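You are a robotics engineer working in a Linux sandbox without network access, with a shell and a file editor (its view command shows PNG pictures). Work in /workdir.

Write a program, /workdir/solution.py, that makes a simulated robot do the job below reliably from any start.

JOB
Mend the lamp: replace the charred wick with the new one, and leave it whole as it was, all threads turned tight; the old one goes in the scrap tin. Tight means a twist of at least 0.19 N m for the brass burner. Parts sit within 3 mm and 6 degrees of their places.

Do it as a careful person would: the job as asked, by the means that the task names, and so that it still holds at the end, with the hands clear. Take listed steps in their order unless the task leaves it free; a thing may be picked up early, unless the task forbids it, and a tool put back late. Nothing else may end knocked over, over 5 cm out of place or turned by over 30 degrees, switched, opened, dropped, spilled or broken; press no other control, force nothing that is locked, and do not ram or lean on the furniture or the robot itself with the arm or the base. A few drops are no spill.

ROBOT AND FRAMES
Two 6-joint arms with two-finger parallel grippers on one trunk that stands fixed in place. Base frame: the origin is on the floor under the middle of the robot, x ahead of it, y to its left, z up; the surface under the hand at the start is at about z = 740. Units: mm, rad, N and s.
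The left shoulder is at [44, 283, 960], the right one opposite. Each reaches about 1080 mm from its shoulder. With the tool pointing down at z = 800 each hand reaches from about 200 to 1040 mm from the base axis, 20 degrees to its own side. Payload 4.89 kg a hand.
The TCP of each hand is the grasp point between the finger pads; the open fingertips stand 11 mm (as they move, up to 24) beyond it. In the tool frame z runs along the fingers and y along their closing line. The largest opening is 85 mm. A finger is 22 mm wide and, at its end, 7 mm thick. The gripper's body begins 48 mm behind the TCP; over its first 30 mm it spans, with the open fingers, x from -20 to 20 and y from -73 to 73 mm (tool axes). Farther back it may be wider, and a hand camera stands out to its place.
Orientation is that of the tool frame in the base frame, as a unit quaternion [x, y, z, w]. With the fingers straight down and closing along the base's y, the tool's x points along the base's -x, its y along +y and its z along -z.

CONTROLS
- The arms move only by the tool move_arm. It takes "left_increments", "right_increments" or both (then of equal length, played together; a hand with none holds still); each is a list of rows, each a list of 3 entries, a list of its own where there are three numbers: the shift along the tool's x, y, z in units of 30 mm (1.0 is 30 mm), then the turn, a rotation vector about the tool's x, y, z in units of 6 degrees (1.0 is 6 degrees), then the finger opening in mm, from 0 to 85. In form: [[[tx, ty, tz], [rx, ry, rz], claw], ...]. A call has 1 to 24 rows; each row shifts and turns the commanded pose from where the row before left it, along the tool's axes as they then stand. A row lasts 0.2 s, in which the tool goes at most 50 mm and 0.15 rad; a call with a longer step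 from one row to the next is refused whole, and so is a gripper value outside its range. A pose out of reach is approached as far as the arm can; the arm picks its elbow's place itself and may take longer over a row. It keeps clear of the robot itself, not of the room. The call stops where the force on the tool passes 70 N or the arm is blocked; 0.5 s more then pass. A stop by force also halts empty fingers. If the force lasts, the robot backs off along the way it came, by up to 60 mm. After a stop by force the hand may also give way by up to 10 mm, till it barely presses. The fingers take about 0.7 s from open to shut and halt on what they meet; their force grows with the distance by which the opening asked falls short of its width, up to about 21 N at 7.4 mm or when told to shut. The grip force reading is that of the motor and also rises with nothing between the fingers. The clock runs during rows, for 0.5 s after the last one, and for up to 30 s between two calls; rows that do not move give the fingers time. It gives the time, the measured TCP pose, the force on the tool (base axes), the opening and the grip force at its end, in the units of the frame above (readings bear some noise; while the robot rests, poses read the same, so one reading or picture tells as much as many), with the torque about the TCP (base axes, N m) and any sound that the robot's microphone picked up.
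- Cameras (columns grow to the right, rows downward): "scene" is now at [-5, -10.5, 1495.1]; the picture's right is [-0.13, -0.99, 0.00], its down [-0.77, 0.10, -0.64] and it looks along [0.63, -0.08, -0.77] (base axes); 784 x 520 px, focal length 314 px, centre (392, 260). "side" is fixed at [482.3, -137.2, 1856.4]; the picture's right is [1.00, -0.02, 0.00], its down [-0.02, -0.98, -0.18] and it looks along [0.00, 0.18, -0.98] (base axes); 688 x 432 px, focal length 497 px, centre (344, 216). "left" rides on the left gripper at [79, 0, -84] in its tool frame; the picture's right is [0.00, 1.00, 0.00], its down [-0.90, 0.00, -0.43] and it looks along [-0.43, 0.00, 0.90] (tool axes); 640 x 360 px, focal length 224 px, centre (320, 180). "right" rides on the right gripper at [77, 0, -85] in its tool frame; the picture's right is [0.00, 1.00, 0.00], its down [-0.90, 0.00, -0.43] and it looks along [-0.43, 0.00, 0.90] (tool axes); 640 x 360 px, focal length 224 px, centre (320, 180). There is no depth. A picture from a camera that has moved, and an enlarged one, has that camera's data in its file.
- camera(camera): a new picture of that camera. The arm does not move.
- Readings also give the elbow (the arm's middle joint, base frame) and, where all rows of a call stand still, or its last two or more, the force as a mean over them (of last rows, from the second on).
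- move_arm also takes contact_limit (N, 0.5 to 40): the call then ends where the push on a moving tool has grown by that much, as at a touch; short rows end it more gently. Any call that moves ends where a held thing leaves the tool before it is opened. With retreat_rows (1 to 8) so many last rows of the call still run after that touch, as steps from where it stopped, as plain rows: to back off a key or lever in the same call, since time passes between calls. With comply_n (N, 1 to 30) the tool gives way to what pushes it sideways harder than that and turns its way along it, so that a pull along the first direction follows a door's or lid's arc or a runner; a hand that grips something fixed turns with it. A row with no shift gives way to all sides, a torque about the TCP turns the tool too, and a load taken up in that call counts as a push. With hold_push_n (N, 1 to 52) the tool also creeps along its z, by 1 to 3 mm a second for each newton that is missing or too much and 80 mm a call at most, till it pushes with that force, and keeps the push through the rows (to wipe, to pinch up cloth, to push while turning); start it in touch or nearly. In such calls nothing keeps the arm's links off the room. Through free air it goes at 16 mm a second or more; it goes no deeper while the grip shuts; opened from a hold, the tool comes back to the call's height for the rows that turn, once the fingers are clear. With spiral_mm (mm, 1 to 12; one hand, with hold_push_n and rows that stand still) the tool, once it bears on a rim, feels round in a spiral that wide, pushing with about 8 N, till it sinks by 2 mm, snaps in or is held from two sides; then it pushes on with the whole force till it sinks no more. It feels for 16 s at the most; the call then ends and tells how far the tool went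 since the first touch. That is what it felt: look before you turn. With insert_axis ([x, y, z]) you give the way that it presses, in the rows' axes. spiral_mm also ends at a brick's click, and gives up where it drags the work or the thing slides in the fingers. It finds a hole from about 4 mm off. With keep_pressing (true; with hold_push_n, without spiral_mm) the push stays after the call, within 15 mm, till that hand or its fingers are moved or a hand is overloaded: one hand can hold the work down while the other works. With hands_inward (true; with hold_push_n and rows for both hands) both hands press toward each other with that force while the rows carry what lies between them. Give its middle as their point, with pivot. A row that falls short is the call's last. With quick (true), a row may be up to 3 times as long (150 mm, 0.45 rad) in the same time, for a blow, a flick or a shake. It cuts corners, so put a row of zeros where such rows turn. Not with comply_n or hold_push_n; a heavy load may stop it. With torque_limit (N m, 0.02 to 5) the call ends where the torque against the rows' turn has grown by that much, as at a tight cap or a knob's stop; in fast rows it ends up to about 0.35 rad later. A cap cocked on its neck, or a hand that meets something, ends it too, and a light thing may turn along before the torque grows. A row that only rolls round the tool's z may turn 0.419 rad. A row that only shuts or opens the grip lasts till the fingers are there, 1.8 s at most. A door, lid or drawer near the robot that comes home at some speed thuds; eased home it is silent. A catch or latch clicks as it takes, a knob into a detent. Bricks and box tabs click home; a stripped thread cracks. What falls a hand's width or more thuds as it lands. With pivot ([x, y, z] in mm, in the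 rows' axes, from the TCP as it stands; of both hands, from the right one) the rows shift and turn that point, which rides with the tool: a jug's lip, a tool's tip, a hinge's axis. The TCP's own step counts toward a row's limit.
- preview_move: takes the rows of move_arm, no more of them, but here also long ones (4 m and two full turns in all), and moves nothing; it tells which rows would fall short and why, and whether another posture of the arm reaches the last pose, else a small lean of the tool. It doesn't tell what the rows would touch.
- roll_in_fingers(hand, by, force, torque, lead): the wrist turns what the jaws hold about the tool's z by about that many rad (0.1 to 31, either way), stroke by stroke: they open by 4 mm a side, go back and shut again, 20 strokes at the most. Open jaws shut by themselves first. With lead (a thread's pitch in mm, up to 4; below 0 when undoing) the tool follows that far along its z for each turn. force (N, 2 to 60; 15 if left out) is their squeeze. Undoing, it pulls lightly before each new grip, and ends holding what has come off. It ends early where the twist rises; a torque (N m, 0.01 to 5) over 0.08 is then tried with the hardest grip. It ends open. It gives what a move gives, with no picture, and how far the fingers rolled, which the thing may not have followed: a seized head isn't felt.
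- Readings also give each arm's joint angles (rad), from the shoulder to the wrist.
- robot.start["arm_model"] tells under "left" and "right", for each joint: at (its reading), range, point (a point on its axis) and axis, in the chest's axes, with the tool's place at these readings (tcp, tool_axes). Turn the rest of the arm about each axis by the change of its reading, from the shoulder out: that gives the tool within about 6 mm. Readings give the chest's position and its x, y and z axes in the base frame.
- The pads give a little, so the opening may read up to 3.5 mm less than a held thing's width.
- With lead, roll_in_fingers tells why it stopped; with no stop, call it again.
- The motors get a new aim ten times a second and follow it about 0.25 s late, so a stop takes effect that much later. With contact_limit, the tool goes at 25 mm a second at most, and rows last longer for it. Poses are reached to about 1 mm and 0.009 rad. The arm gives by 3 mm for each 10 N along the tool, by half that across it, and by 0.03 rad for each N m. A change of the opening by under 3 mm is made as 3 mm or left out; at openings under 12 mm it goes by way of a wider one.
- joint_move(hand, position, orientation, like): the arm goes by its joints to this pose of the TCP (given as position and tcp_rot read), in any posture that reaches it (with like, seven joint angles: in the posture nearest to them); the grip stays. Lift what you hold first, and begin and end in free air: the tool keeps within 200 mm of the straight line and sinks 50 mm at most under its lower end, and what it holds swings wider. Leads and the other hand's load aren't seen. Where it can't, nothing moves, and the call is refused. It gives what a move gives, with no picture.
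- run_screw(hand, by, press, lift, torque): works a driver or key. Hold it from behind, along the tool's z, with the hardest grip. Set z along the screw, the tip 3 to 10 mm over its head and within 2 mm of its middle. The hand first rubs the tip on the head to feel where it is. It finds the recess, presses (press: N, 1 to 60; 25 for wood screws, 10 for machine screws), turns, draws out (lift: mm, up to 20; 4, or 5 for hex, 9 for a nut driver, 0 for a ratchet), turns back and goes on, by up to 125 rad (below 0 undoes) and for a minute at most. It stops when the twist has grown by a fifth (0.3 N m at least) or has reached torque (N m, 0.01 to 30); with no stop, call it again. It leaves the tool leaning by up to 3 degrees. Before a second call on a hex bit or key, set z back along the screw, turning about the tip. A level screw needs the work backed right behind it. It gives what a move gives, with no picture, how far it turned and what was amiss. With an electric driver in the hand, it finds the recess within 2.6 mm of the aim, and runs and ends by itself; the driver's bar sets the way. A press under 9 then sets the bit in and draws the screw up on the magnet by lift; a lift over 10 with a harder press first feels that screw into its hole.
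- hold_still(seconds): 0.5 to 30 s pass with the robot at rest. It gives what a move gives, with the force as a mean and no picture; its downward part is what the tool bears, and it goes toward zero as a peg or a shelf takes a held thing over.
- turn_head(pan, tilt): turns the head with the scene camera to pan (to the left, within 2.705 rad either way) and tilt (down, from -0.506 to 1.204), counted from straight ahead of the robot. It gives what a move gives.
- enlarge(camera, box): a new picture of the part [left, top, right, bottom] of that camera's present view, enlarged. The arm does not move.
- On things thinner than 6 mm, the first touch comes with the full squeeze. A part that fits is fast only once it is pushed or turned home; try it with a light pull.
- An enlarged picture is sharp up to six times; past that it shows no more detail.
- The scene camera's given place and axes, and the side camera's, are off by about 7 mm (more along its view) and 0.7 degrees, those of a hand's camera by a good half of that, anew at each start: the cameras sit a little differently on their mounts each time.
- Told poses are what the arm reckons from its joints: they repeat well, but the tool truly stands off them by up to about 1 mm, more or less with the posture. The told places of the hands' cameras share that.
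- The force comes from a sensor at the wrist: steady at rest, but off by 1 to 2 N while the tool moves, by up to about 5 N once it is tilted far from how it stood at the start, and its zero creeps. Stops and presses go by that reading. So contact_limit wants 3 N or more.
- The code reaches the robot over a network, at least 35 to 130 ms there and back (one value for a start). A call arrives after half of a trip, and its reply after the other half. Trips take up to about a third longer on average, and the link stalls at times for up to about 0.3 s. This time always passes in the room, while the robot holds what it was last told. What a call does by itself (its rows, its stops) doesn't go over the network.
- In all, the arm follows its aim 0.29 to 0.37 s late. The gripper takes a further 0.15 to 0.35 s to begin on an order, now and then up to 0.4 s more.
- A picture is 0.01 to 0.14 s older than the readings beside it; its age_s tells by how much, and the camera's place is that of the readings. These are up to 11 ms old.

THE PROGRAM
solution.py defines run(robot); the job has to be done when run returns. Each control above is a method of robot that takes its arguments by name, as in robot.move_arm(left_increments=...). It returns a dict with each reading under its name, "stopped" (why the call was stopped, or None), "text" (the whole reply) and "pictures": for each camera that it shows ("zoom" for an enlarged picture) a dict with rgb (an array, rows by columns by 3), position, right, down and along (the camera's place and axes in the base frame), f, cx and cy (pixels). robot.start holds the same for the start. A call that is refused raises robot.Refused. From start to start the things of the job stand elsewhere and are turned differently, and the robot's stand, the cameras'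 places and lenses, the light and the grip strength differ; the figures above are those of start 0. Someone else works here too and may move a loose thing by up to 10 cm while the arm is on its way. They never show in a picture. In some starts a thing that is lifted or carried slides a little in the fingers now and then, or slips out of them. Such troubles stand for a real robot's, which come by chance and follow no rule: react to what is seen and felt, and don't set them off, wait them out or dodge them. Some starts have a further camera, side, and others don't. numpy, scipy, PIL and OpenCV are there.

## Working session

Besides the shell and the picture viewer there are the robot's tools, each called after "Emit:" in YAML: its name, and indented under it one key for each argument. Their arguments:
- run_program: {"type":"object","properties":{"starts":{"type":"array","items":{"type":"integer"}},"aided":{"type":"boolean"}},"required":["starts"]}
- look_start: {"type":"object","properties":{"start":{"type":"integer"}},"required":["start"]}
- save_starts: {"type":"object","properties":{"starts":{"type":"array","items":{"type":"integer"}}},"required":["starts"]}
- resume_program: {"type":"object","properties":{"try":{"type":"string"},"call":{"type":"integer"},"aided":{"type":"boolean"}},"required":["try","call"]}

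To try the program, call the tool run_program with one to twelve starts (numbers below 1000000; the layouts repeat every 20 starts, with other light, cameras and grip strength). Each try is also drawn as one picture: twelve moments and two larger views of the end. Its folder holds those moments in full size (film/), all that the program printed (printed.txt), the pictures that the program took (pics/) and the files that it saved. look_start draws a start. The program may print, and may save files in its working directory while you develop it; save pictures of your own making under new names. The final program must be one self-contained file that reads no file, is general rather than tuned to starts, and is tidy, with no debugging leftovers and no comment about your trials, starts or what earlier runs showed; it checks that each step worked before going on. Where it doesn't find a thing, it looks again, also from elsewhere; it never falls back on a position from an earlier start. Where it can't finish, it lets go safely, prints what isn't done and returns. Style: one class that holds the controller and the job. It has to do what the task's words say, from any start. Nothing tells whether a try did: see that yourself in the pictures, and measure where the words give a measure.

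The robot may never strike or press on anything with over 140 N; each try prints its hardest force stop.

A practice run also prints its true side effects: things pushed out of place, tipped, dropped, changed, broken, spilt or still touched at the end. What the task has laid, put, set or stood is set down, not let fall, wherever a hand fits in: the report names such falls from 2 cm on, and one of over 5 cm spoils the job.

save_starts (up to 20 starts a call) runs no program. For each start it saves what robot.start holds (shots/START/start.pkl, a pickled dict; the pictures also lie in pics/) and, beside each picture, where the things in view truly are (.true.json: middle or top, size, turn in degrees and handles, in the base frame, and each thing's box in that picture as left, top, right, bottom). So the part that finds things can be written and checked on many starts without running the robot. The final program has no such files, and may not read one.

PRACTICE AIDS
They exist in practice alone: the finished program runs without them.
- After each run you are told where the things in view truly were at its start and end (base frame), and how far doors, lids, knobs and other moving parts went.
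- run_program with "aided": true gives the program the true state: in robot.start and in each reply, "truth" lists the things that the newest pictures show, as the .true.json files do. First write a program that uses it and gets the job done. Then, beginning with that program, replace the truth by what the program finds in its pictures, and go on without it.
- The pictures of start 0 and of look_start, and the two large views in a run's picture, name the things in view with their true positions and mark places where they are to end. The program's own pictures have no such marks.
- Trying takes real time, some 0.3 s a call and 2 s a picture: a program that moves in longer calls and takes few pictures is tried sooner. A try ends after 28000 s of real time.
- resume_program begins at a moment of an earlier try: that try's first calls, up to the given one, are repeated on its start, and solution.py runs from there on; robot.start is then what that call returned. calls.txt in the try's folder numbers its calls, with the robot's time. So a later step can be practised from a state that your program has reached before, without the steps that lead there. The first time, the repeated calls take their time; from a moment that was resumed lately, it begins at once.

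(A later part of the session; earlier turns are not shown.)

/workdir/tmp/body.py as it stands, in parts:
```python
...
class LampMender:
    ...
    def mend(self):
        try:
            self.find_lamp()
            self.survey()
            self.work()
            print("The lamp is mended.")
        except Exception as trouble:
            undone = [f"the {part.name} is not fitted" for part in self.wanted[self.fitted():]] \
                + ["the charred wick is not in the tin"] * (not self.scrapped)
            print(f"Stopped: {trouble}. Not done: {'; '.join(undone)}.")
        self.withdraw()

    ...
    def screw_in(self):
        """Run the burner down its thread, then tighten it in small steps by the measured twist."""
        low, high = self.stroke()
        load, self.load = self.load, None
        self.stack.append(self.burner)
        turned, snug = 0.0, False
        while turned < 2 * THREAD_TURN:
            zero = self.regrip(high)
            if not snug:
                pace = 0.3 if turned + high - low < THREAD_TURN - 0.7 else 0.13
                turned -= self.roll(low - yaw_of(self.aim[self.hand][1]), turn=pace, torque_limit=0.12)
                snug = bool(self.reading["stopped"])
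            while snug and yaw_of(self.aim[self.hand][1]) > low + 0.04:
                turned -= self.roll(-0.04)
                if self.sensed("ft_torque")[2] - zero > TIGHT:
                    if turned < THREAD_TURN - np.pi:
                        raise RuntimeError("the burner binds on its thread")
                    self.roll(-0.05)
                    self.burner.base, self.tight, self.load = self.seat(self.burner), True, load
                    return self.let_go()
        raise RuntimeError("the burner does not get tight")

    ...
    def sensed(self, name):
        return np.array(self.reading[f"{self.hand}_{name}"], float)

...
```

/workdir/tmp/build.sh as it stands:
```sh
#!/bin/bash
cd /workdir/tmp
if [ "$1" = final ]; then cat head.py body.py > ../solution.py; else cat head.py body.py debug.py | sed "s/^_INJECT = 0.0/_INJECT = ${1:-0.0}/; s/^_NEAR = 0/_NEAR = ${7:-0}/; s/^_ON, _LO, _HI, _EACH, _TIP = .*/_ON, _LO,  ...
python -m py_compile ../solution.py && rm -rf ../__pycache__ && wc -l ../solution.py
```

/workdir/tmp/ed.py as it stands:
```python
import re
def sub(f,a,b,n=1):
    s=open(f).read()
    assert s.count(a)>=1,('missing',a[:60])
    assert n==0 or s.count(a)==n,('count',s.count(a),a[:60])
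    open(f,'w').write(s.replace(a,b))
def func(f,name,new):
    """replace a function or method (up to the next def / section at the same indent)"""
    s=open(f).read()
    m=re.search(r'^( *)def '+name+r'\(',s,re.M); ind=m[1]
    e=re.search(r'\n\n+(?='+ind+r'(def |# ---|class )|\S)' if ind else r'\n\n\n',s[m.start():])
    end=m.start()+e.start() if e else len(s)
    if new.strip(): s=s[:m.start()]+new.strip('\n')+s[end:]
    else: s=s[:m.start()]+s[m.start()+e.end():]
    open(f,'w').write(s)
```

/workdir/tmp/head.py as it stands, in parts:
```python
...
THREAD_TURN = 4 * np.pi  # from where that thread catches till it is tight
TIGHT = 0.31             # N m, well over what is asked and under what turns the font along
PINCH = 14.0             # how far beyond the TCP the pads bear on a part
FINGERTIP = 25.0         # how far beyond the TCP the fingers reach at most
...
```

```bash
cd /workdir/tmp; cat > e2.py <<'EOF'
from ed import *
sub('head.py','''TIGHT = 0.31             # N m, well over what is asked and under what turns the font along
''','''TIGHT = 0.31             # N m, well over what is asked and about as much as the font's footing holds
FIRM = 0.25              # N m, enough where the font turns along before that
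''')
sub('body.py','''        turned, snug = 0.0, False
''','''        turned, snug, firm_steps = 0.0, False, 0
''')
sub('body.py','''                if self.sensed("ft_torque")[2] - zero > TIGHT:
''','''                twist = self.sensed("ft_torque")[2] - zero
                firm_steps += twist > FIRM
                if twist > TIGHT or firm_steps > 3:
''')
sub('body.py','''Not done: {'; '.join(undone)}.")''','''Not done: {'; '.join(undone) or 'the last check'}.")''')
EOF
python e2.py && ./build.sh final; awk 'length>120' ../solution.py | wc -l; python -m pyflakes ../solution.py 2>&1 | head; grep -n "def screw_in" -A28 ../solution.py; cp ../solution.py final_048.py
```

```text
1450 ../solution.py
0
python3.13: No module named pyflakes
1017:    def screw_in(self):
1018-        """Run the burner down its thread, then tighten it in small steps by the measured twist."""
1019-        low, high = self.stroke()
1020-        load, self.load = self.load, None
1021-        self.stack.append(self.burner)
1022-        turned, snug, firm_steps = 0.0, False, 0
1023-        while turned < 2 * THREAD_TURN:
1024-            zero = self.regrip(high)
1025-            if not snug:
1026-                pace = 0.3 if turned + high - low < THREAD_TURN - 0.7 else 0.13
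1027-                turned -= self.roll(low - yaw_of(self.aim[self.hand][1]), turn=pace, torque_limit=0.12)
1028-                snug = bool(self.reading["stopped"])
1029-            while snug and yaw_of(self.aim[self.hand][1]) > low + 0.04:
1030-                turned -= self.roll(-0.04)
1031-                twist = self.sensed("ft_torque")[2] - zero
1032-                firm_steps += twist > FIRM
1033-                if twist > TIGHT or firm_steps > 3:
1034-                    if turned < THREAD_TURN - np.pi:
1035-                        raise RuntimeError("the burner binds on its thread")
1036-                    self.roll(-0.05)
1037-                    self.burner.base, self.tight, self.load = self.seat(self.burner), True, load
1038-                    return self.let_go()
1039-        raise RuntimeError("the burner does not get tight")
1040-
1041-    # ------------------------------------------------------------ looking
1042-
1043-    def picture(self):
1044-        mount = self.mount.get(self.hand, np.zeros(6))
1045-        return make_view(self.robot.camera(camera=self.hand)["pictures"][self.hand], mount)
```

Emit:
run_program:
  starts: [172,173,174,175,176,177,178,179,180,181,182,183]

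```text
start 172: the program ran to its end; ended at 417 s after 252 calls; force stops 0; side effects: none; picture: runs/048_start172/film.png
truly, at the start (base frame, mm): oil lamp font middle [752.0, 157.0, 797.0], turned -105.0 degrees; wick middle [670.0, 278.0, 755.0], turned 105.0 degrees; glass chimney middle [752.0, 157.0, 896.0], turned -105.0 degrees; milk glass shade middle [752.0, 157.0, 890.0], turned -105.0 degrees; brass burner middle [752.0, 157.0, 842.0], turned -105.0 degrees; scrap tin top [752.0, -188.0, 744.0], turned -66.0 degrees; scrap tin middle [752.0, -188.0, 751.0], turned -66.0 degrees; brass stem middle [645.0, -430.0, 762.0], turned -90.0 degrees
truly, at the end (base frame, mm): oil lamp font middle [750.0, 156.0, 797.0], turned -106.0 degrees; wick middle [750.0, 157.0, 842.0], turned 101.0 degrees; glass chimney middle [750.0, 156.0, 896.0], turned -106.0 degrees; milk glass shade middle [751.0, 157.0, 891.0], turned -106.0 degrees; brass burner middle [750.0, 156.0, 843.0], turned -12.0 degrees; charred wick middle [753.0, -188.0, 759.0], turned -104.0 degrees; scrap tin top [752.0, -188.0, 744.0], turned -66.0 degrees; lamp leaflet middle [1024.0, 309.0, 873.0], turned -90.0 degrees
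Setback: the new wick is not where it was.
The lamp is mended.

start 173: the program ran to its end; ended at 440 s after 247 calls; force stops 0; side effects: none; picture: runs/048_start173/film.png
truly, at the start (base frame, mm): oil lamp font middle [718.0, 61.0, 797.0], turned -77.0 degrees; wick middle [779.0, -126.0, 755.0], turned -150.0 degrees; glass chimney middle [718.0, 61.0, 896.0], turned -77.0 degrees; milk glass shade middle [718.0, 61.0, 890.0], turned -77.0 degrees; brass burner middle [718.0, 61.0, 842.0], turned -77.0 degrees; scrap tin top [816.0, -299.0, 744.0], turned -77.0 degrees
truly, at the end (base frame, mm): oil lamp font middle [718.0, 61.0, 797.0], turned -77.0 degrees; wick middle [719.0, 60.0, 842.0], turned -151.0 degrees; glass chimney middle [718.0, 60.0, 896.0], turned -77.0 degrees; milk glass shade middle [719.0, 60.0, 891.0], turned -77.0 degrees; brass burner middle [718.0, 61.0, 843.0], turned 4.0 degrees; charred wick middle [816.0, -298.0, 759.0], turned -75.0 degrees; scrap tin top [816.0, -299.0, 744.0], turned -77.0 degrees; lamp leaflet middle [1024.0, 209.0, 873.0], turned -90.0 degrees
The lamp is mended.

start 174: the program ran to its end; ended at 379 s after 227 calls; force stops 0; side effects: none; picture: runs/048_start174/film.png
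truly, at the start (base frame, mm): oil lamp font middle [625.0, 197.0, 797.0], turned -90.0 degrees; wick middle [718.0, 273.0, 755.0], turned 143.0 degrees; glass chimney middle [625.0, 197.0, 896.0], turned -90.0 degrees; milk glass shade middle [625.0, 197.0, 890.0], turned -90.0 degrees; brass burner middle [625.0, 197.0, 842.0], turned -90.0 degrees; scrap tin top [728.0, -105.0, 744.0], turned -118.0 degrees; scrap tin middle [728.0, -105.0, 751.0], turned -118.0 degrees
truly, at the end (base frame, mm): oil lamp font middle [624.0, 197.0, 797.0], turned -91.0 degrees; wick middle [625.0, 197.0, 842.0], turned 143.0 degrees; glass chimney middle [625.0, 197.0, 896.0], turned -91.0 degrees; milk glass shade middle [625.0, 196.0, 891.0], turned -86.0 degrees; brass burner middle [624.0, 197.0, 843.0], turned 3.0 degrees; charred wick middle [726.0, -104.0, 759.0], turned -89.0 degrees; scrap tin top [728.0, -105.0, 744.0], turned -118.0 degrees; brass stem middle [595.0, -430.0, 762.0], turned -90.0 degrees; ruby bead middle [595.0, -497.0, 754.0], turned -90.0 degrees; lamp leaflet middle [974.0, 309.0, 873.0], turned -90.0 degrees
The lamp is mended.

start 175: the program ran to its end; ended at 441 s after 252 calls; force stops 0; side effects: none; picture: runs/048_start175/film.png
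truly, at the start (base frame, mm): oil lamp font middle [761.0, 141.0, 797.0], turned -74.0 degrees; wick middle [642.0, 265.0, 755.0], turned -102.0 degrees; glass chimney middle [761.0, 141.0, 896.0], turned -74.0 degrees; milk glass shade middle [761.0, 141.0, 890.0], turned -74.0 degrees; brass burner middle [761.0, 141.0, 842.0], turned -74.0 degrees; scrap tin top [679.0, -197.0, 744.0], turned -116.0 degrees; scrap tin middle [679.0, -197.0, 751.0], turned -116.0 degrees; brass stem middle [595.0, -380.0, 762.0], turned -90.0 degrees; scrolled arm middle [733.0, -407.0, 781.0], turned 0.0 degrees; ruby bead middle [595.0, -447.0, 754.0], turned -90.0 degrees; scrolled arm middle [733.0, -449.0, 781.0], turned 0.0 degrees; scrolled arm middle [733.0, -491.0, 781.0], turned 0.0 degrees
truly, at the end (base frame, mm): oil lamp font middle [761.0, 144.0, 797.0], turned -71.0 degrees; wick middle [761.0, 143.0, 842.0], turned -104.0 degrees; glass chimney middle [761.0, 143.0, 896.0], turned -69.0 degrees; milk glass shade middle [762.0, 142.0, 891.0], turned -75.0 degrees; brass burner middle [761.0, 144.0, 843.0], turned 19.0 degrees; charred wick middle [678.0, -195.0, 759.0], turned -70.0 degrees; scrap tin top [679.0, -197.0, 744.0], turned -116.0 degrees; lamp leaflet middle [974.0, 359.0, 873.0], turned -90.0 degrees; tree leaflet middle [976.0, -69.0, 873.0], turned 90.0 degrees; brass stem middle [595.0, -380.0, 762.0], turned -90.0 degrees; ruby bead middle [595.0, -447.0, 754.0], turned -90.0 degrees; brass hub middle [595.0, -535.0, 754.0], turned -90.0 degrees
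Setback: the burner slipped out of the fingers.
The lamp is mended.

start 176: the program ran to its end; ended at 407 s after 238 calls; force stops 0; side effects: none; picture: runs/048_start176/film.png
truly, at the start (base frame, mm): oil lamp font middle [765.0, -78.0, 797.0], turned -39.0 degrees; wick middle [708.0, 194.0, 755.0], turned -130.0 degrees; glass chimney middle [765.0, -78.0, 896.0], turned -39.0 degrees; milk glass shade middle [765.0, -78.0, 890.0], turned -39.0 degrees; brass burner middle [765.0, -78.0, 842.0], turned -39.0 degrees; scrap tin top [711.0, -249.0, 744.0], turned -85.0 degrees; brass stem middle [645.0, -530.0, 762.0], turned -90.0 degrees; scrap tin middle [711.0, -249.0, 751.0], turned -85.0 degrees; scrolled arm middle [783.0, -557.0, 781.0], turned 0.0 degrees; ruby bead middle [645.0, -597.0, 754.0], turned -90.0 degrees; scrolled arm middle [783.0, -599.0, 781.0], turned 0.0 degrees; scrolled arm middle [783.0, -641.0, 781.0], turned 0.0 degrees; slotted rail middle [777.0, -620.0, 757.0], turned -90.0 degrees
truly, at the end (base frame, mm): oil lamp font middle [761.0, -75.0, 797.0], turned -45.0 degrees; wick middle [761.0, -75.0, 842.0], turned -136.0 degrees; glass chimney middle [762.0, -75.0, 896.0], turned -38.0 degrees; milk glass shade middle [762.0, -76.0, 891.0], turned -40.0 degrees; brass burner middle [761.0, -75.0, 843.0], turned 40.0 degrees; charred wick middle [709.0, -249.0, 759.0], turned -38.0 degrees; scrap tin top [711.0, -249.0, 744.0], turned -85.0 degrees; scrap tin middle [711.0, -249.0, 751.0], turned -85.0 degrees; tree leaflet middle [1026.0, -219.0, 873.0], turned 90.0 degrees
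The lamp is mended.

start 177: the program ran to its end; ended at 429 s after 259 calls; force stops 0; side effects: none; picture: runs/048_start177/film.png
truly, at the start (base frame, mm): oil lamp font middle [797.0, 239.0, 797.0], turned -79.0 degrees; wick middle [720.0, 344.0, 755.0], turned -41.0 degrees; glass chimney middle [797.0, 239.0, 896.0], turned -79.0 degrees; milk glass shade middle [797.0, 239.0, 890.0], turned -79.0 degrees; brass burner middle [797.0, 239.0, 842.0], turned -79.0 degrees; scrap tin top [807.0, -150.0, 744.0], turned -102.0 degrees
truly, at the end (base frame, mm): oil lamp font middle [797.0, 240.0, 797.0], turned -79.0 degrees; wick middle [797.0, 240.0, 842.0], turned -41.0 degrees; glass chimney middle [798.0, 240.0, 896.0], turned -76.0 degrees; milk glass shade middle [797.0, 240.0, 890.0], turned -78.0 degrees; brass burner middle [797.0, 240.0, 842.0], turned -135.0 degrees; charred wick middle [806.0, -150.0, 759.0], turned -78.0 degrees; scrap tin top [807.0, -150.0, 744.0], turned -102.0 degrees; lamp leaflet middle [1016.0, 315.0, 873.0], turned -90.0 degrees
Setback: the burner slipped out of the fingers.
The lamp is mended.

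start 178: the program ran to its end; ended at 401 s after 242 calls; force stops 0; side effects: none; picture: runs/048_start178/film.png
truly, at the start (base frame, mm): oil lamp font middle [575.0, 106.0, 797.0], turned -14.0 degrees; wick middle [390.0, 113.0, 755.0], turned 31.0 degrees; glass chimney middle [575.0, 106.0, 896.0], turned -14.0 degrees; milk glass shade middle [575.0, 106.0, 890.0], turned -14.0 degrees; brass burner middle [575.0, 106.0, 842.0], turned -14.0 degrees; scrap tin top [759.0, -154.0, 744.0], turned -6.0 degrees; lamp leaflet middle [718.0, 377.0, 873.0], turned -45.0 degrees
truly, at the end (base frame, mm): oil lamp font middle [575.0, 104.0, 797.0], turned -12.0 degrees; wick middle [575.0, 104.0, 842.0], turned 29.0 degrees; glass chimney middle [575.0, 104.0, 896.0], turned -17.0 degrees; milk glass shade middle [575.0, 105.0, 891.0], turned -14.0 degrees; brass burner middle [575.0, 104.0, 843.0], turned 79.0 degrees; charred wick middle [757.0, -153.0, 759.0], turned -11.0 degrees; scrap tin top [759.0, -154.0, 744.0], turned -6.0 degrees; lamp leaflet middle [718.0, 377.0, 873.0], turned -45.0 degrees
The lamp is mended.

start 179: the program ran to its end; ended at 430 s after 247 calls; force stops 0; side effects: none; picture: runs/048_start179/film.png
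truly, at the start (base frame, mm): oil lamp font middle [705.0, -60.0, 797.0], turned -107.0 degrees; wick middle [624.0, 234.0, 755.0], turned -95.0 degrees; glass chimney middle [705.0, -60.0, 896.0], turned -107.0 degrees; milk glass shade middle [705.0, -60.0, 890.0], turned -107.0 degrees; brass burner middle [705.0, -60.0, 842.0], turned -107.0 degrees; scrap tin top [657.0, -275.0, 744.0], turned -84.0 degrees; brass stem middle [595.0, -480.0, 762.0], turned -90.0 degrees; scrap tin middle [657.0, -275.0, 751.0], turned -84.0 degrees; scrolled arm middle [733.0, -507.0, 781.0], turned 0.0 degrees; ruby bead middle [595.0, -547.0, 754.0], turned -90.0 degrees; scrolled arm middle [733.0, -549.0, 781.0], turned 0.0 degrees; scrolled arm middle [733.0, -591.0, 781.0], turned 0.0 degrees
truly, at the end (base frame, mm): oil lamp font middle [704.0, -60.0, 797.0], turned -107.0 degrees; wick middle [704.0, -61.0, 842.0], turned -97.0 degrees; glass chimney middle [704.0, -60.0, 896.0], turned -112.0 degrees; milk glass shade middle [705.0, -62.0, 891.0], turned -105.0 degrees; brass burner middle [704.0, -60.0, 843.0], turned -12.0 degrees; charred wick middle [656.0, -276.0, 759.0], turned -107.0 degrees; scrap tin top [657.0, -275.0, 744.0], turned -84.0 degrees; tree leaflet middle [976.0, -169.0, 873.0], turned 90.0 degrees; scrap tin middle [657.0, -275.0, 751.0], turned -84.0 degrees
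Setback: the shade is not where it was.
The lamp is mended.

start 180: the program ran to its end; ended at 435 s after 256 calls; force stops 0; side effects: none; picture: runs/048_start180/film.png
truly, at the start (base frame, mm): oil lamp font middle [538.0, -63.0, 797.0], turned -9.0 degrees; wick middle [459.0, 134.0, 755.0], turned -170.0 degrees; glass chimney middle [538.0, -63.0, 896.0], turned -9.0 degrees; milk glass shade middle [538.0, -63.0, 890.0], turned -9.0 degrees; brass burner middle [538.0, -63.0, 842.0], turned -9.0 degrees; scrap tin top [676.0, -242.0, 744.0], turned -119.0 degrees; scrap tin middle [676.0, -242.0, 751.0], turned -119.0 degrees; lamp leaflet middle [874.0, 209.0, 873.0], turned -90.0 degrees; brass stem middle [495.0, -530.0, 762.0], turned -90.0 degrees; scrolled arm middle [633.0, -557.0, 781.0], turned 0.0 degrees; scrolled arm middle [633.0, -599.0, 781.0], turned 0.0 degrees; tree leaflet middle [876.0, -219.0, 873.0], turned 90.0 degrees
truly, at the end (base frame, mm): oil lamp font middle [539.0, -61.0, 797.0], turned -12.0 degrees; wick middle [539.0, -61.0, 842.0], turned -154.0 degrees; glass chimney middle [538.0, -61.0, 896.0], turned -18.0 degrees; milk glass shade middle [538.0, -60.0, 891.0], turned -10.0 degrees; brass burner middle [539.0, -61.0, 843.0], turned 77.0 degrees; charred wick middle [677.0, -240.0, 759.0], turned -12.0 degrees; scrap tin top [676.0, -242.0, 744.0], turned -119.0 degrees; scrap tin middle [676.0, -242.0, 751.0], turned -119.0 degrees
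Setback: the new wick is not where it was.
The lamp is mended.

start 181: the program ran to its end; ended at 401 s after 230 calls; force stops 0; side effects: none; picture: runs/048_start181/film.png
truly, at the start (base frame, mm): oil lamp font middle [754.0, 270.0, 797.0], turned -81.0 degrees; wick middle [866.0, 409.0, 755.0], turned 35.0 degrees; glass chimney middle [754.0, 270.0, 896.0], turned -81.0 degrees; milk glass shade middle [754.0, 270.0, 890.0], turned -81.0 degrees; brass burner middle [754.0, 270.0, 842.0], turned -81.0 degrees; scrap tin top [727.0, 39.0, 744.0], turned 169.0 degrees
truly, at the end (base frame, mm): oil lamp font middle [755.0, 270.0, 797.0], turned -80.0 degrees; wick middle [755.0, 269.0, 842.0], turned 34.0 degrees; glass chimney middle [755.0, 269.0, 896.0], turned -80.0 degrees; milk glass shade middle [756.0, 269.0, 891.0], turned -81.0 degrees; brass burner middle [755.0, 270.0, 843.0], turned 19.0 degrees; charred wick middle [723.0, 40.0, 759.0], turned -33.0 degrees; scrap tin top [727.0, 39.0, 744.0], turned 169.0 degrees; lamp leaflet middle [1024.0, 359.0, 873.0], turned -90.0 degrees; scrap tin middle [727.0, 39.0, 751.0], turned 169.0 degrees
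The lamp is mended.

start 182: the program ran to its end; ended at 446 s after 262 calls; force stops 0; side effects: none; picture: runs/048_start182/film.png
truly, at the start (base frame, mm): oil lamp font middle [685.0, 79.0, 797.0], turned -36.0 degrees; wick middle [484.0, 110.0, 755.0], turned 130.0 degrees; glass chimney middle [685.0, 79.0, 896.0], turned -36.0 degrees; milk glass shade middle [685.0, 79.0, 890.0], turned -36.0 degrees; brass burner middle [685.0, 79.0, 842.0], turned -36.0 degrees; scrap tin top [853.0, -109.0, 744.0], turned -22.0 degrees; lamp leaflet middle [718.0, 377.0, 873.0], turned -45.0 degrees
truly, at the end (base frame, mm): oil lamp font middle [684.0, 78.0, 797.0], turned -38.0 degrees; wick middle [685.0, 78.0, 842.0], turned 127.0 degrees; glass chimney middle [685.0, 78.0, 896.0], turned -21.0 degrees; milk glass shade middle [685.0, 77.0, 891.0], turned -35.0 degrees; brass burner middle [684.0, 78.0, 843.0], turned 58.0 degrees; charred wick middle [853.0, -107.0, 759.0], turned -33.0 degrees; scrap tin top [853.0, -109.0, 744.0], turned -22.0 degrees; lamp leaflet middle [718.0, 377.0, 873.0], turned -45.0 degrees; scrap tin middle [853.0, -109.0, 751.0], turned -22.0 degrees; tree leaflet middle [1022.0, 76.0, 873.0], turned 135.0 degrees
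Setback: the chimney slipped out of the fingers.
The lamp is mended.

start 183: the program ran to its end; ended at 391 s after 241 calls; force stops 0; side effects: none; picture: runs/048_start183/film.png
truly, at the start (base frame, mm): oil lamp font middle [659.0, 200.0, 797.0], turned -103.0 degrees; wick middle [619.0, 341.0, 755.0], turned -64.0 degrees; glass chimney middle [659.0, 200.0, 896.0], turned -103.0 degrees; milk glass shade middle [659.0, 200.0, 890.0], turned -103.0 degrees; brass burner middle [659.0, 200.0, 842.0], turned -103.0 degrees; scrap tin top [630.0, -193.0, 744.0], turned -77.0 degrees; scrap tin middle [630.0, -193.0, 751.0], turned -77.0 degrees
truly, at the end (base frame, mm): oil lamp font middle [659.0, 200.0, 797.0], turned -103.0 degrees; wick middle [659.0, 200.0, 842.0], turned -66.0 degrees; glass chimney middle [659.0, 201.0, 896.0], turned -103.0 degrees; milk glass shade middle [659.0, 200.0, 890.0], turned -102.0 degrees; brass burner middle [659.0, 200.0, 842.0], turned -13.0 degrees; charred wick middle [629.0, -192.0, 759.0], turned -103.0 degrees; scrap tin top [630.0, -193.0, 744.0], turned -77.0 degrees; lamp leaflet middle [974.0, 309.0, 873.0], turned -90.0 degrees; brass stem middle [595.0, -430.0, 762.0], turned -90.0 degrees; ruby bead middle [595.0, -497.0, 754.0], turned -90.0 degrees
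The lamp is mended.
```

View /workdir/runs/048_start176/film.png

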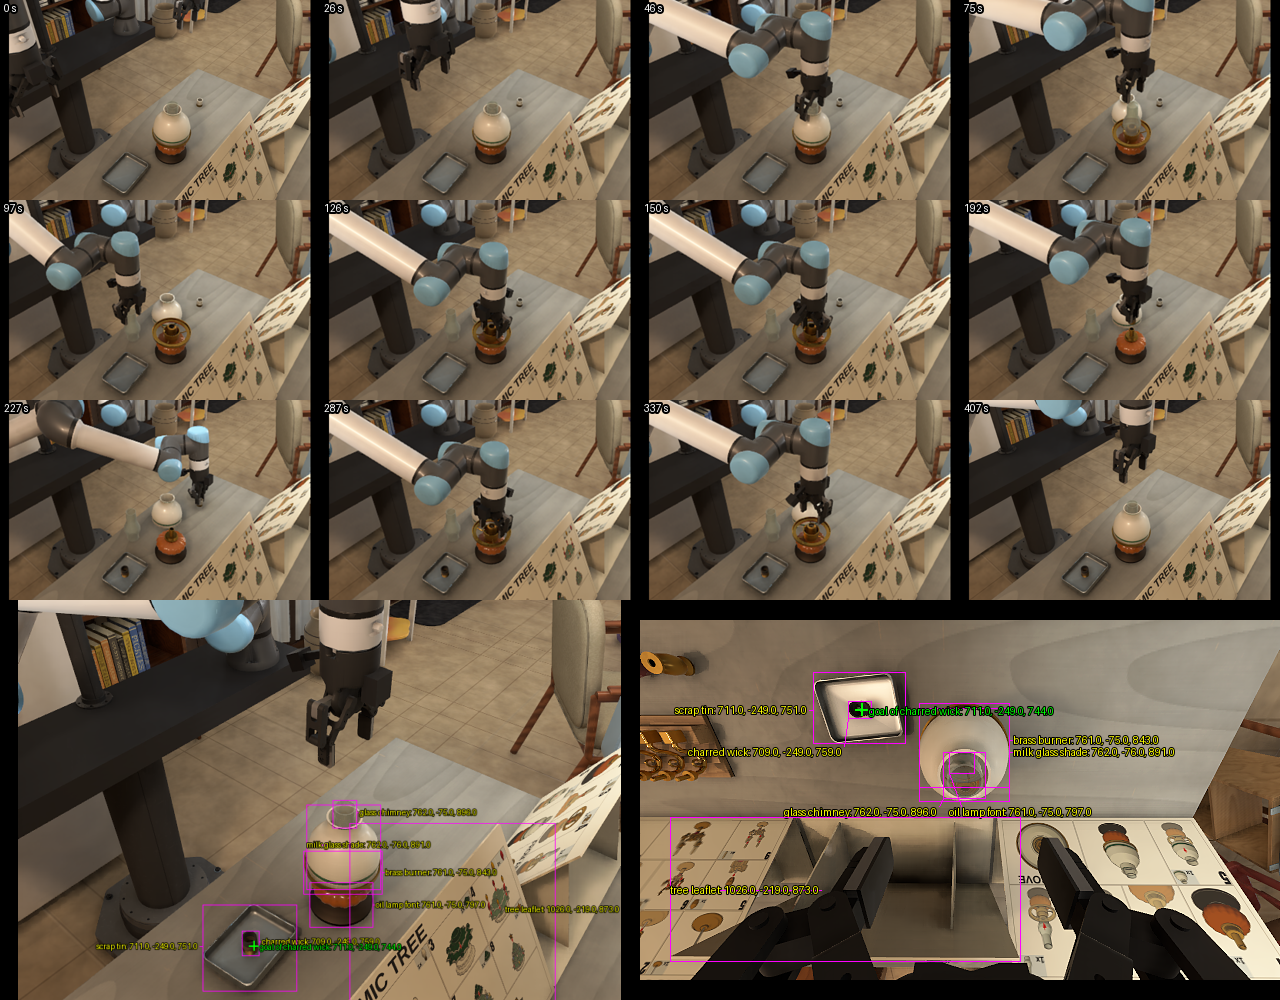

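```bash
cd /workdir/runs; ls 048_start176/film 041_start162/film; ls 048_start176/pics | wc -l; python -c "
from PIL import Image
print(Image.open('048_start176/film.png').size)"
```

```text
041_start162/film:
00_0s.png
01_25s.png
02_52s.png
03_91s.png
04_117s.png
05_155s.png
06_196s.png
07_251s.png
08_314s.png
09_425s.png
10_527s.png
11_645s.png

048_start176/film:
00_0s.png
01_26s.png
02_46s.png
03_75s.png
04_97s.png
05_126s.png
06_150s.png
07_192s.png
08_227s.png
09_287s.png
10_337s.png
11_407s.png
158
(1280, 1000)
```

```bash
cd /workdir/runs; awk '{printf "%s:%s:%s ", $1,$2,substr($4,1,3)} END {print ""}' 048_start176/calls.txt | tr ' ' '\n' | sed -n '56,72p;180,215p' | tr '\n' ' '
```

```text
56:99.2:mov 57:99.3:enl 58:101.3:mov 59:101.4:enl 60:105.1:mov 61:105.1:enl 62:107.3:mov 63:107.4:enl 64:108.9:mov 65:110.6:mov 66:110.6:enl 67:112.0:mov 68:114.1:mov 69:119.0:mov 70:120.3:mov 71:122.8:mov 72:122.9:enl 180:306.6:mov 181:308.8:mov 182:311.3:mov 183:311.4:enl 184:312.6:mov 185:314.8:mov 186:320.4:mov 187:321.3:mov 188:322.2:mov 189:323.1:mov 190:324.0:mov 191:325.3:mov 192:327.8:mov 193:327.9:enl 194:329.2:mov 195:331.1:mov 196:332.0:mov 197:332.9:mov 198:333.8:mov 199:335.1:mov 200:337.2:mov 201:337.3:enl 202:340.9:mov 203:341.0:enl 204:344.9:mov 205:344.9:enl 206:346.6:mov 207:346.6:enl 208:350.6:mov 209:352.8:mov 210:352.8:enl 211:354.7:mov 212:354.8:enl 213:357.5:mov 214:362.2:mov 215:363.7:mov 
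```

```bash
cd /workdir; cat > solution.py <<'EOF'
import numpy as np
def run(robot):
    s = robot.start
    hand = min(("left", "right"), key=lambda h: s[h + "_position"][2])
    def go(deg, claw):
        return robot.move_arm(**{hand + "_increments": [[[0, 0, 0], [0, 0, deg / 6], claw]] * 1 + [[[0, 0, 0], [0, 0, 0], claw]]})
    r = go(0, 68.0); r = robot.hold_still(seconds=2)
    zero = r[hand + "_ft_torque"][2]
    r = go(0, 0.0); r = robot.hold_still(seconds=1)
    print("width", r[hand + "_gripper_width"], "zero", zero)
    print([round(zero - go(-1.0, 0.0)[hand + "_ft_torque"][2], 2) for _ in range(22)])
EOF
```

```text
(no output)
```

Emit:
resume_program:
  try: "048_start176"
  call: 199

```text
start 176: the program ran to its end; ended at 367 s after 26 calls; force stops 0; side effects: ol burner is still touched; picture: runs/049_start176/film.png
truly, at the start (base frame, mm): oil lamp font middle [765.0, -78.0, 797.0], turned -39.0 degrees; wick middle [708.0, 194.0, 755.0], turned -130.0 degrees; glass chimney middle [765.0, -78.0, 896.0], turned -39.0 degrees; milk glass shade middle [765.0, -78.0, 890.0], turned -39.0 degrees; brass burner middle [765.0, -78.0, 842.0], turned -39.0 degrees; scrap tin top [711.0, -249.0, 744.0], turned -85.0 degrees; brass stem middle [645.0, -530.0, 762.0], turned -90.0 degrees; scrap tin middle [711.0, -249.0, 751.0], turned -85.0 degrees; scrolled arm middle [783.0, -557.0, 781.0], turned 0.0 degrees; ruby bead middle [645.0, -597.0, 754.0], turned -90.0 degrees; scrolled arm middle [783.0, -599.0, 781.0], turned 0.0 degrees; scrolled arm middle [783.0, -641.0, 781.0], turned 0.0 degrees; slotted rail middle [777.0, -620.0, 757.0], turned -90.0 degrees
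truly, at the end (base frame, mm): oil lamp font middle [761.0, -75.0, 797.0], turned -45.0 degrees; wick middle [761.0, -75.0, 842.0], turned -136.0 degrees; glass chimney middle [616.0, -114.0, 805.0], turned -38.0 degrees; milk glass shade middle [648.0, 47.0, 792.0], turned -39.0 degrees; brass burner middle [761.0, -75.0, 843.0], turned 60.0 degrees; charred wick middle [709.0, -249.0, 759.0], turned -38.0 degrees; scrap tin top [711.0, -249.0, 744.0], turned -85.0 degrees; scrap tin middle [711.0, -249.0, 751.0], turned -85.0 degrees; tree leaflet middle [1026.0, -219.0, 873.0], turned 90.0 degrees; lamp leaflet middle [1024.0, 209.0, 873.0], turned -90.0 degrees
width 53.6 zero -0.03
[0.1, 0.12, 0.33, 0.32, 0.34, 0.34, 0.34, 0.3, 0.31, 0.25, 0.27, 0.26, 0.26, 0.21, 0.18, 0.19, 0.19, 0.15, 0.15, 0.14, 0.11, 0.12]
```

Emit:
resume_program:
  try: "048_start176"
  call: 67

```text
start 176: the program ran to its end; ended at 144 s after 26 calls; force stops 0; side effects: ol burner is still touched; picture: runs/050_start176/film.png
truly, at the start (base frame, mm): oil lamp font middle [765.0, -78.0, 797.0], turned -39.0 degrees; wick middle [708.0, 194.0, 755.0], turned -130.0 degrees; glass chimney middle [765.0, -78.0, 896.0], turned -39.0 degrees; milk glass shade middle [765.0, -78.0, 890.0], turned -39.0 degrees; brass burner middle [765.0, -78.0, 842.0], turned -39.0 degrees; scrap tin top [711.0, -249.0, 744.0], turned -85.0 degrees; brass stem middle [645.0, -530.0, 762.0], turned -90.0 degrees; scrap tin middle [711.0, -249.0, 751.0], turned -85.0 degrees; scrolled arm middle [783.0, -557.0, 781.0], turned 0.0 degrees; ruby bead middle [645.0, -597.0, 754.0], turned -90.0 degrees; scrolled arm middle [783.0, -599.0, 781.0], turned 0.0 degrees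; scrolled arm middle [783.0, -641.0, 781.0], turned 0.0 degrees; slotted rail middle [777.0, -620.0, 757.0], turned -90.0 degrees
truly, at the end (base frame, mm): oil lamp font middle [765.0, -78.0, 797.0], turned -39.0 degrees; wick middle [708.0, 194.0, 755.0], turned -130.0 degrees; glass chimney middle [616.0, -114.0, 805.0], turned -38.0 degrees; milk glass shade middle [648.0, 47.0, 792.0], turned -39.0 degrees; brass burner middle [765.0, -78.0, 843.0], turned -23.0 degrees; charred wick middle [765.0, -78.0, 842.0], turned -39.0 degrees; scrap tin top [711.0, -249.0, 744.0], turned -85.0 degrees; scrap tin middle [711.0, -249.0, 751.0], turned -85.0 degrees; tree leaflet middle [1026.0, -219.0, 873.0], turned 90.0 degrees; lamp leaflet middle [1024.0, 209.0, 873.0], turned -90.0 degrees
width 54.4 zero 0.0
[0.22, 0.14, 0.13, 0.14, 0.13, 0.26, 0.36, 0.35, 0.33, 0.34, 0.36, 0.36, 0.34, 0.31, 0.3, 0.3, 0.28, 0.29, 0.25, 0.24, 0.24, 0.24]
```

```bash
cd /workdir/tmp; ./build.sh final; cmp ../solution.py final_048.py && echo restored
```

```text
1450 ../solution.py
restored
```

Emit:
run_program:
  starts: [184,185,186,187,188,189,190,191,192,193,194,195]

```text
start 184: the program ran to its end; ended at 438 s after 251 calls; force stops 0; side effects: none; picture: runs/051_start184/film.png
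truly, at the start (base frame, mm): oil lamp font middle [804.0, 82.0, 797.0], turned -45.0 degrees; wick middle [601.0, -14.0, 755.0], turned -121.0 degrees; glass chimney middle [804.0, 82.0, 896.0], turned -45.0 degrees; milk glass shade middle [804.0, 82.0, 890.0], turned -45.0 degrees; brass burner middle [804.0, 82.0, 842.0], turned -45.0 degrees; scrap tin top [729.0, -89.0, 744.0], turned 13.0 degrees; scrap tin middle [729.0, -89.0, 751.0], turned 13.0 degrees
truly, at the end (base frame, mm): oil lamp font middle [803.0, 83.0, 797.0], turned -45.0 degrees; wick middle [803.0, 83.0, 842.0], turned -124.0 degrees; glass chimney middle [803.0, 83.0, 896.0], turned -45.0 degrees; milk glass shade middle [804.0, 83.0, 891.0], turned -45.0 degrees; brass burner middle [803.0, 83.0, 843.0], turned 48.0 degrees; charred wick middle [728.0, -88.0, 759.0], turned -36.0 degrees; scrap tin top [729.0, -89.0, 744.0], turned 13.0 degrees; lamp leaflet middle [1024.0, 209.0, 873.0], turned -90.0 degrees; scrap tin middle [729.0, -89.0, 751.0], turned 13.0 degrees
Setback: the new wick is not where it was.
The lamp is mended.

start 185: the program ran to its end; ended at 410 s after 230 calls; force stops 0; side effects: none; picture: runs/051_start185/film.png
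truly, at the start (base frame, mm): oil lamp font middle [655.0, 243.0, 797.0], turned -135.0 degrees; wick middle [739.0, 355.0, 755.0], turned -106.0 degrees; glass chimney middle [655.0, 243.0, 896.0], turned -135.0 degrees; milk glass shade middle [655.0, 243.0, 890.0], turned -135.0 degrees; brass burner middle [655.0, 243.0, 842.0], turned -135.0 degrees; scrap tin top [703.0, -97.0, 744.0], turned -108.0 degrees; scrap tin middle [703.0, -97.0, 751.0], turned -108.0 degrees
truly, at the end (base frame, mm): oil lamp font middle [653.0, 244.0, 797.0], turned -134.0 degrees; wick middle [654.0, 243.0, 842.0], turned -112.0 degrees; glass chimney middle [654.0, 243.0, 896.0], turned -141.0 degrees; milk glass shade middle [653.0, 244.0, 891.0], turned -135.0 degrees; brass burner middle [653.0, 244.0, 843.0], turned -11.0 degrees; charred wick middle [701.0, -96.0, 759.0], turned -125.0 degrees; scrap tin top [703.0, -97.0, 744.0], turned -108.0 degrees; lamp leaflet middle [958.0, 311.0, 873.0], turned -90.0 degrees; brass stem middle [595.0, -430.0, 762.0], turned -90.0 degrees; ruby bead middle [595.0, -497.0, 754.0], turned -90.0 degrees
The lamp is mended.

start 186: the program ran to its end; ended at 396 s after 231 calls; force stops 0; side effects: none; picture: runs/051_start186/film.png
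truly, at the start (base frame, mm): oil lamp font middle [576.0, 54.0, 797.0], turned -112.0 degrees; wick middle [685.0, 230.0, 755.0], turned -82.0 degrees; glass chimney middle [576.0, 54.0, 896.0], turned -112.0 degrees; milk glass shade middle [576.0, 54.0, 890.0], turned -112.0 degrees; brass burner middle [576.0, 54.0, 842.0], turned -112.0 degrees; scrap tin top [550.0, -133.0, 744.0], turned -39.0 degrees; lamp leaflet middle [874.0, 159.0, 873.0], turned -90.0 degrees; scrap tin middle [550.0, -133.0, 751.0], turned -39.0 degrees
truly, at the end (base frame, mm): oil lamp font middle [576.0, 54.0, 797.0], turned -112.0 degrees; wick middle [577.0, 54.0, 842.0], turned -81.0 degrees; glass chimney middle [577.0, 54.0, 896.0], turned -112.0 degrees; milk glass shade middle [576.0, 54.0, 891.0], turned -112.0 degrees; brass burner middle [576.0, 54.0, 843.0], turned -17.0 degrees; charred wick middle [548.0, -133.0, 759.0], turned -97.0 degrees; scrap tin top [550.0, -133.0, 744.0], turned -39.0 degrees; scrap tin middle [550.0, -133.0, 751.0], turned -39.0 degrees; lamp leaflet middle [874.0, 159.0, 873.0], turned -90.0 degrees; brass stem middle [495.0, -580.0, 762.0], turned -90.0 degrees; ruby bead middle [495.0, -647.0, 754.0], turned -90.0 degrees
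The lamp is mended.

start 187: the program ran to its end; ended at 393 s after 235 calls; force stops 0; side effects: none; picture: runs/051_start187/film.png
truly, at the start (base frame, mm): oil lamp font middle [828.0, 86.0, 797.0], turned -40.0 degrees; wick middle [656.0, -28.0, 755.0], turned 109.0 degrees; glass chimney middle [828.0, 86.0, 896.0], turned -40.0 degrees; milk glass shade middle [828.0, 86.0, 890.0], turned -40.0 degrees; brass burner middle [828.0, 86.0, 842.0], turned -40.0 degrees; scrap tin top [877.0, -103.0, 744.0], turned -138.0 degrees
truly, at the end (base frame, mm): oil lamp font middle [829.0, 86.0, 797.0], turned -42.0 degrees; wick middle [829.0, 87.0, 842.0], turned 110.0 degrees; glass chimney middle [829.0, 86.0, 896.0], turned -40.0 degrees; milk glass shade middle [828.0, 86.0, 891.0], turned -25.0 degrees; brass burner middle [830.0, 86.0, 843.0], turned 55.0 degrees; charred wick middle [872.0, -100.0, 759.0], turned -39.0 degrees; scrap tin top [877.0, -103.0, 744.0], turned -138.0 degrees; lamp leaflet middle [930.0, 306.0, 873.0], turned -45.0 degrees; scrap tin middle [877.0, -103.0, 751.0], turned -138.0 degrees
The lamp is mended.

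start 188: the program ran to its end; ended at 388 s after 229 calls; force stops 0; side effects: none; picture: runs/051_start188/film.png
truly, at the start (base frame, mm): oil lamp font middle [617.0, 83.0, 797.0], turned -78.0 degrees; wick middle [671.0, 252.0, 755.0], turned -3.0 degrees; glass chimney middle [617.0, 83.0, 896.0], turned -78.0 degrees; milk glass shade middle [617.0, 83.0, 890.0], turned -78.0 degrees; brass burner middle [617.0, 83.0, 842.0], turned -78.0 degrees; scrap tin top [632.0, -183.0, 744.0], turned -61.0 degrees; scrap tin middle [632.0, -183.0, 751.0], turned -61.0 degrees; brass stem middle [545.0, -430.0, 762.0], turned -90.0 degrees; scrolled arm middle [683.0, -457.0, 781.0], turned 0.0 degrees
truly, at the end (base frame, mm): oil lamp font middle [616.0, 83.0, 797.0], turned -78.0 degrees; wick middle [617.0, 83.0, 842.0], turned -3.0 degrees; glass chimney middle [616.0, 83.0, 896.0], turned -77.0 degrees; milk glass shade middle [616.0, 83.0, 891.0], turned -78.0 degrees; brass burner middle [616.0, 83.0, 843.0], turned 16.0 degrees; charred wick middle [633.0, -181.0, 759.0], turned -77.0 degrees; scrap tin top [632.0, -183.0, 744.0], turned -61.0 degrees; brass stem middle [545.0, -430.0, 762.0], turned -90.0 degrees; ruby bead middle [545.0, -497.0, 754.0], turned -90.0 degrees; scrap tin middle [632.0, -183.0, 751.0], turned -61.0 degrees; brass hub middle [545.0, -585.0, 754.0], turned -90.0 degrees
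The lamp is mended.

start 189: the program ran to its end; ended at 432 s after 266 calls; force stops 0; side effects: none; picture: runs/051_start189/film.png
truly, at the start (base frame, mm): oil lamp font middle [764.0, 244.0, 797.0], turned -69.0 degrees; wick middle [628.0, 380.0, 755.0], turned 3.0 degrees; glass chimney middle [764.0, 244.0, 896.0], turned -69.0 degrees; milk glass shade middle [764.0, 244.0, 890.0], turned -69.0 degrees; brass burner middle [764.0, 244.0, 842.0], turned -69.0 degrees; scrap tin top [686.0, -160.0, 744.0], turned -57.0 degrees
truly, at the end (base frame, mm): oil lamp font middle [763.0, 244.0, 797.0], turned -70.0 degrees; wick middle [763.0, 244.0, 842.0], turned 2.0 degrees; glass chimney middle [764.0, 244.0, 896.0], turned -68.0 degrees; milk glass shade middle [765.0, 244.0, 891.0], turned -69.0 degrees; brass burner middle [763.0, 244.0, 843.0], turned -164.0 degrees; charred wick middle [687.0, -160.0, 759.0], turned -69.0 degrees; scrap tin top [686.0, -160.0, 744.0], turned -57.0 degrees; lamp leaflet middle [1027.0, 366.0, 873.0], turned -90.0 degrees
Setback: the burner slipped out of the fingers.
The lamp is mended.

start 190: the program ran to its end; ended at 384 s after 229 calls; force stops 0; side effects: none; picture: runs/051_start190/film.png
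truly, at the start (base frame, mm): oil lamp font middle [715.0, 189.0, 797.0], turned -70.0 degrees; wick middle [689.0, 61.0, 755.0], turned -179.0 degrees; glass chimney middle [715.0, 189.0, 896.0], turned -70.0 degrees; milk glass shade middle [715.0, 189.0, 890.0], turned -70.0 degrees; brass burner middle [715.0, 189.0, 842.0], turned -70.0 degrees; scrap tin top [753.0, -177.0, 744.0], turned -81.0 degrees; lamp leaflet middle [974.0, 259.0, 873.0], turned -90.0 degrees
truly, at the end (base frame, mm): oil lamp font middle [716.0, 189.0, 797.0], turned -70.0 degrees; wick middle [716.0, 189.0, 842.0], turned -179.0 degrees; glass chimney middle [715.0, 188.0, 896.0], turned -68.0 degrees; milk glass shade middle [716.0, 189.0, 891.0], turned -69.0 degrees; brass burner middle [716.0, 189.0, 843.0], turned 18.0 degrees; charred wick middle [751.0, -177.0, 759.0], turned -70.0 degrees; scrap tin top [753.0, -177.0, 744.0], turned -81.0 degrees; lamp leaflet middle [974.0, 259.0, 873.0], turned -90.0 degrees; brass stem middle [595.0, -480.0, 762.0], turned -90.0 degrees; ruby bead middle [595.0, -547.0, 754.0], turned -90.0 degrees
The lamp is mended.

start 191: the program ran to its end; ended at 417 s after 240 calls; force stops 0; side effects: none; picture: runs/051_start191/film.png
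truly, at the start (base frame, mm): oil lamp font middle [644.0, 59.0, 797.0], turned -127.0 degrees; wick middle [651.0, 282.0, 755.0], turned -124.0 degrees; glass chimney middle [644.0, 59.0, 896.0], turned -127.0 degrees; milk glass shade middle [644.0, 59.0, 890.0], turned -127.0 degrees; brass burner middle [644.0, 59.0, 842.0], turned -127.0 degrees; scrap tin top [626.0, -322.0, 744.0], turned -102.0 degrees; scrap tin middle [626.0, -322.0, 751.0], turned -102.0 degrees; brass stem middle [595.0, -530.0, 762.0], turned -90.0 degrees; scrolled arm middle [733.0, -557.0, 781.0], turned 0.0 degrees
truly, at the end (base frame, mm): oil lamp font middle [693.0, 7.0, 797.0], turned -120.0 degrees; wick middle [694.0, 7.0, 842.0], turned -115.0 degrees; glass chimney middle [693.0, 8.0, 896.0], turned -122.0 degrees; milk glass shade middle [692.0, 8.0, 891.0], turned -131.0 degrees; brass burner middle [693.0, 7.0, 843.0], turned -24.0 degrees; charred wick middle [626.0, -321.0, 759.0], turned -127.0 degrees; scrap tin top [626.0, -322.0, 744.0], turned -102.0 degrees; lamp leaflet middle [964.0, 212.0, 873.0], turned -90.0 degrees; brass stem middle [595.0, -530.0, 762.0], turned -90.0 degrees
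The lamp is mended.

start 192: the program ran to its end; ended at 385 s after 232 calls; force stops 0; side effects: none; picture: runs/051_start192/film.png
truly, at the start (base frame, mm): oil lamp font middle [752.0, 157.0, 797.0], turned -105.0 degrees; wick middle [670.0, 278.0, 755.0], turned 105.0 degrees; glass chimney middle [752.0, 157.0, 896.0], turned -105.0 degrees; milk glass shade middle [752.0, 157.0, 890.0], turned -105.0 degrees; brass burner middle [752.0, 157.0, 842.0], turned -105.0 degrees; scrap tin top [752.0, -188.0, 744.0], turned -66.0 degrees; scrap tin middle [752.0, -188.0, 751.0], turned -66.0 degrees; brass stem middle [645.0, -430.0, 762.0], turned -90.0 degrees
truly, at the end (base frame, mm): oil lamp font middle [752.0, 159.0, 797.0], turned -103.0 degrees; wick middle [753.0, 159.0, 842.0], turned 106.0 degrees; glass chimney middle [753.0, 159.0, 896.0], turned -107.0 degrees; milk glass shade middle [752.0, 158.0, 891.0], turned -105.0 degrees; brass burner middle [752.0, 159.0, 843.0], turned -12.0 degrees; charred wick middle [752.0, -187.0, 759.0], turned -104.0 degrees; scrap tin top [752.0, -188.0, 744.0], turned -66.0 degrees; lamp leaflet middle [1024.0, 309.0, 873.0], turned -90.0 degrees
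The lamp is mended.

start 193: the program ran to its end; ended at 485 s after 280 calls; force stops 0; side effects: none; picture: runs/051_start193/film.png
truly, at the start (base frame, mm): oil lamp font middle [718.0, 61.0, 797.0], turned -77.0 degrees; wick middle [779.0, -126.0, 755.0], turned -150.0 degrees; glass chimney middle [718.0, 61.0, 896.0], turned -77.0 degrees; milk glass shade middle [718.0, 61.0, 890.0], turned -77.0 degrees; brass burner middle [718.0, 61.0, 842.0], turned -77.0 degrees; scrap tin top [816.0, -299.0, 744.0], turned -77.0 degrees; brass stem middle [645.0, -530.0, 762.0], turned -90.0 degrees; scrap tin middle [816.0, -299.0, 751.0], turned -77.0 degrees
truly, at the end (base frame, mm): oil lamp font middle [717.0, 61.0, 797.0], turned -76.0 degrees; wick middle [718.0, 61.0, 842.0], turned -152.0 degrees; glass chimney middle [717.0, 61.0, 896.0], turned -76.0 degrees; milk glass shade middle [717.0, 61.0, 891.0], turned -76.0 degrees; brass burner middle [717.0, 61.0, 843.0], turned 19.0 degrees; charred wick middle [816.0, -299.0, 759.0], turned -74.0 degrees; scrap tin top [816.0, -299.0, 744.0], turned -77.0 degrees; lamp leaflet middle [1024.0, 209.0, 873.0], turned -90.0 degrees
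The lamp is mended.

start 194: the program ran to its end; ended at 386 s after 228 calls; force stops 0; side effects: none; picture: runs/051_start194/film.png
truly, at the start (base frame, mm): oil lamp font middle [625.0, 197.0, 797.0], turned -90.0 degrees; wick middle [718.0, 273.0, 755.0], turned 143.0 degrees; glass chimney middle [625.0, 197.0, 896.0], turned -90.0 degrees; milk glass shade middle [625.0, 197.0, 890.0], turned -90.0 degrees; brass burner middle [625.0, 197.0, 842.0], turned -90.0 degrees; scrap tin top [728.0, -105.0, 744.0], turned -118.0 degrees
truly, at the end (base frame, mm): oil lamp font middle [622.0, 197.0, 797.0], turned -93.0 degrees; wick middle [622.0, 197.0, 842.0], turned 151.0 degrees; glass chimney middle [623.0, 198.0, 896.0], turned -91.0 degrees; milk glass shade middle [623.0, 199.0, 891.0], turned -90.0 degrees; brass burner middle [622.0, 197.0, 843.0], turned 2.0 degrees; charred wick middle [729.0, -105.0, 759.0], turned -74.0 degrees; scrap tin top [728.0, -105.0, 744.0], turned -118.0 degrees; brass stem middle [595.0, -430.0, 762.0], turned -90.0 degrees; ruby bead middle [595.0, -497.0, 754.0], turned -90.0 degrees; lamp leaflet middle [974.0, 309.0, 873.0], turned -90.0 degrees
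The lamp is mended.

start 195: the program ran to its end; ended at 394 s after 231 calls; force stops 0; side effects: none; picture: runs/051_start195/film.png
truly, at the start (base frame, mm): oil lamp font middle [761.0, 141.0, 797.0], turned -74.0 degrees; wick middle [642.0, 265.0, 755.0], turned -102.0 degrees; glass chimney middle [761.0, 141.0, 896.0], turned -74.0 degrees; milk glass shade middle [761.0, 141.0, 890.0], turned -74.0 degrees; brass burner middle [761.0, 141.0, 842.0], turned -74.0 degrees; scrap tin top [679.0, -197.0, 744.0], turned -116.0 degrees; scrap tin middle [679.0, -197.0, 751.0], turned -116.0 degrees; brass stem middle [595.0, -380.0, 762.0], turned -90.0 degrees; lamp leaflet middle [974.0, 359.0, 873.0], turned -90.0 degrees
truly, at the end (base frame, mm): oil lamp font middle [761.0, 141.0, 797.0], turned -74.0 degrees; wick middle [762.0, 141.0, 842.0], turned -104.0 degrees; glass chimney middle [761.0, 141.0, 896.0], turned -74.0 degrees; milk glass shade middle [762.0, 142.0, 891.0], turned -73.0 degrees; brass burner middle [761.0, 141.0, 843.0], turned 17.0 degrees; charred wick middle [678.0, -194.0, 759.0], turned -72.0 degrees; scrap tin top [679.0, -197.0, 744.0], turned -116.0 degrees; lamp leaflet middle [974.0, 359.0, 873.0], turned -90.0 degrees; tree leaflet middle [976.0, -69.0, 873.0], turned 90.0 degrees; brass stem middle [595.0, -380.0, 762.0], turned -90.0 degrees; ruby bead middle [595.0, -447.0, 754.0], turned -90.0 degrees; brass hub middle [595.0, -535.0, 754.0], turned -90.0 degrees
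The lamp is mended.
```

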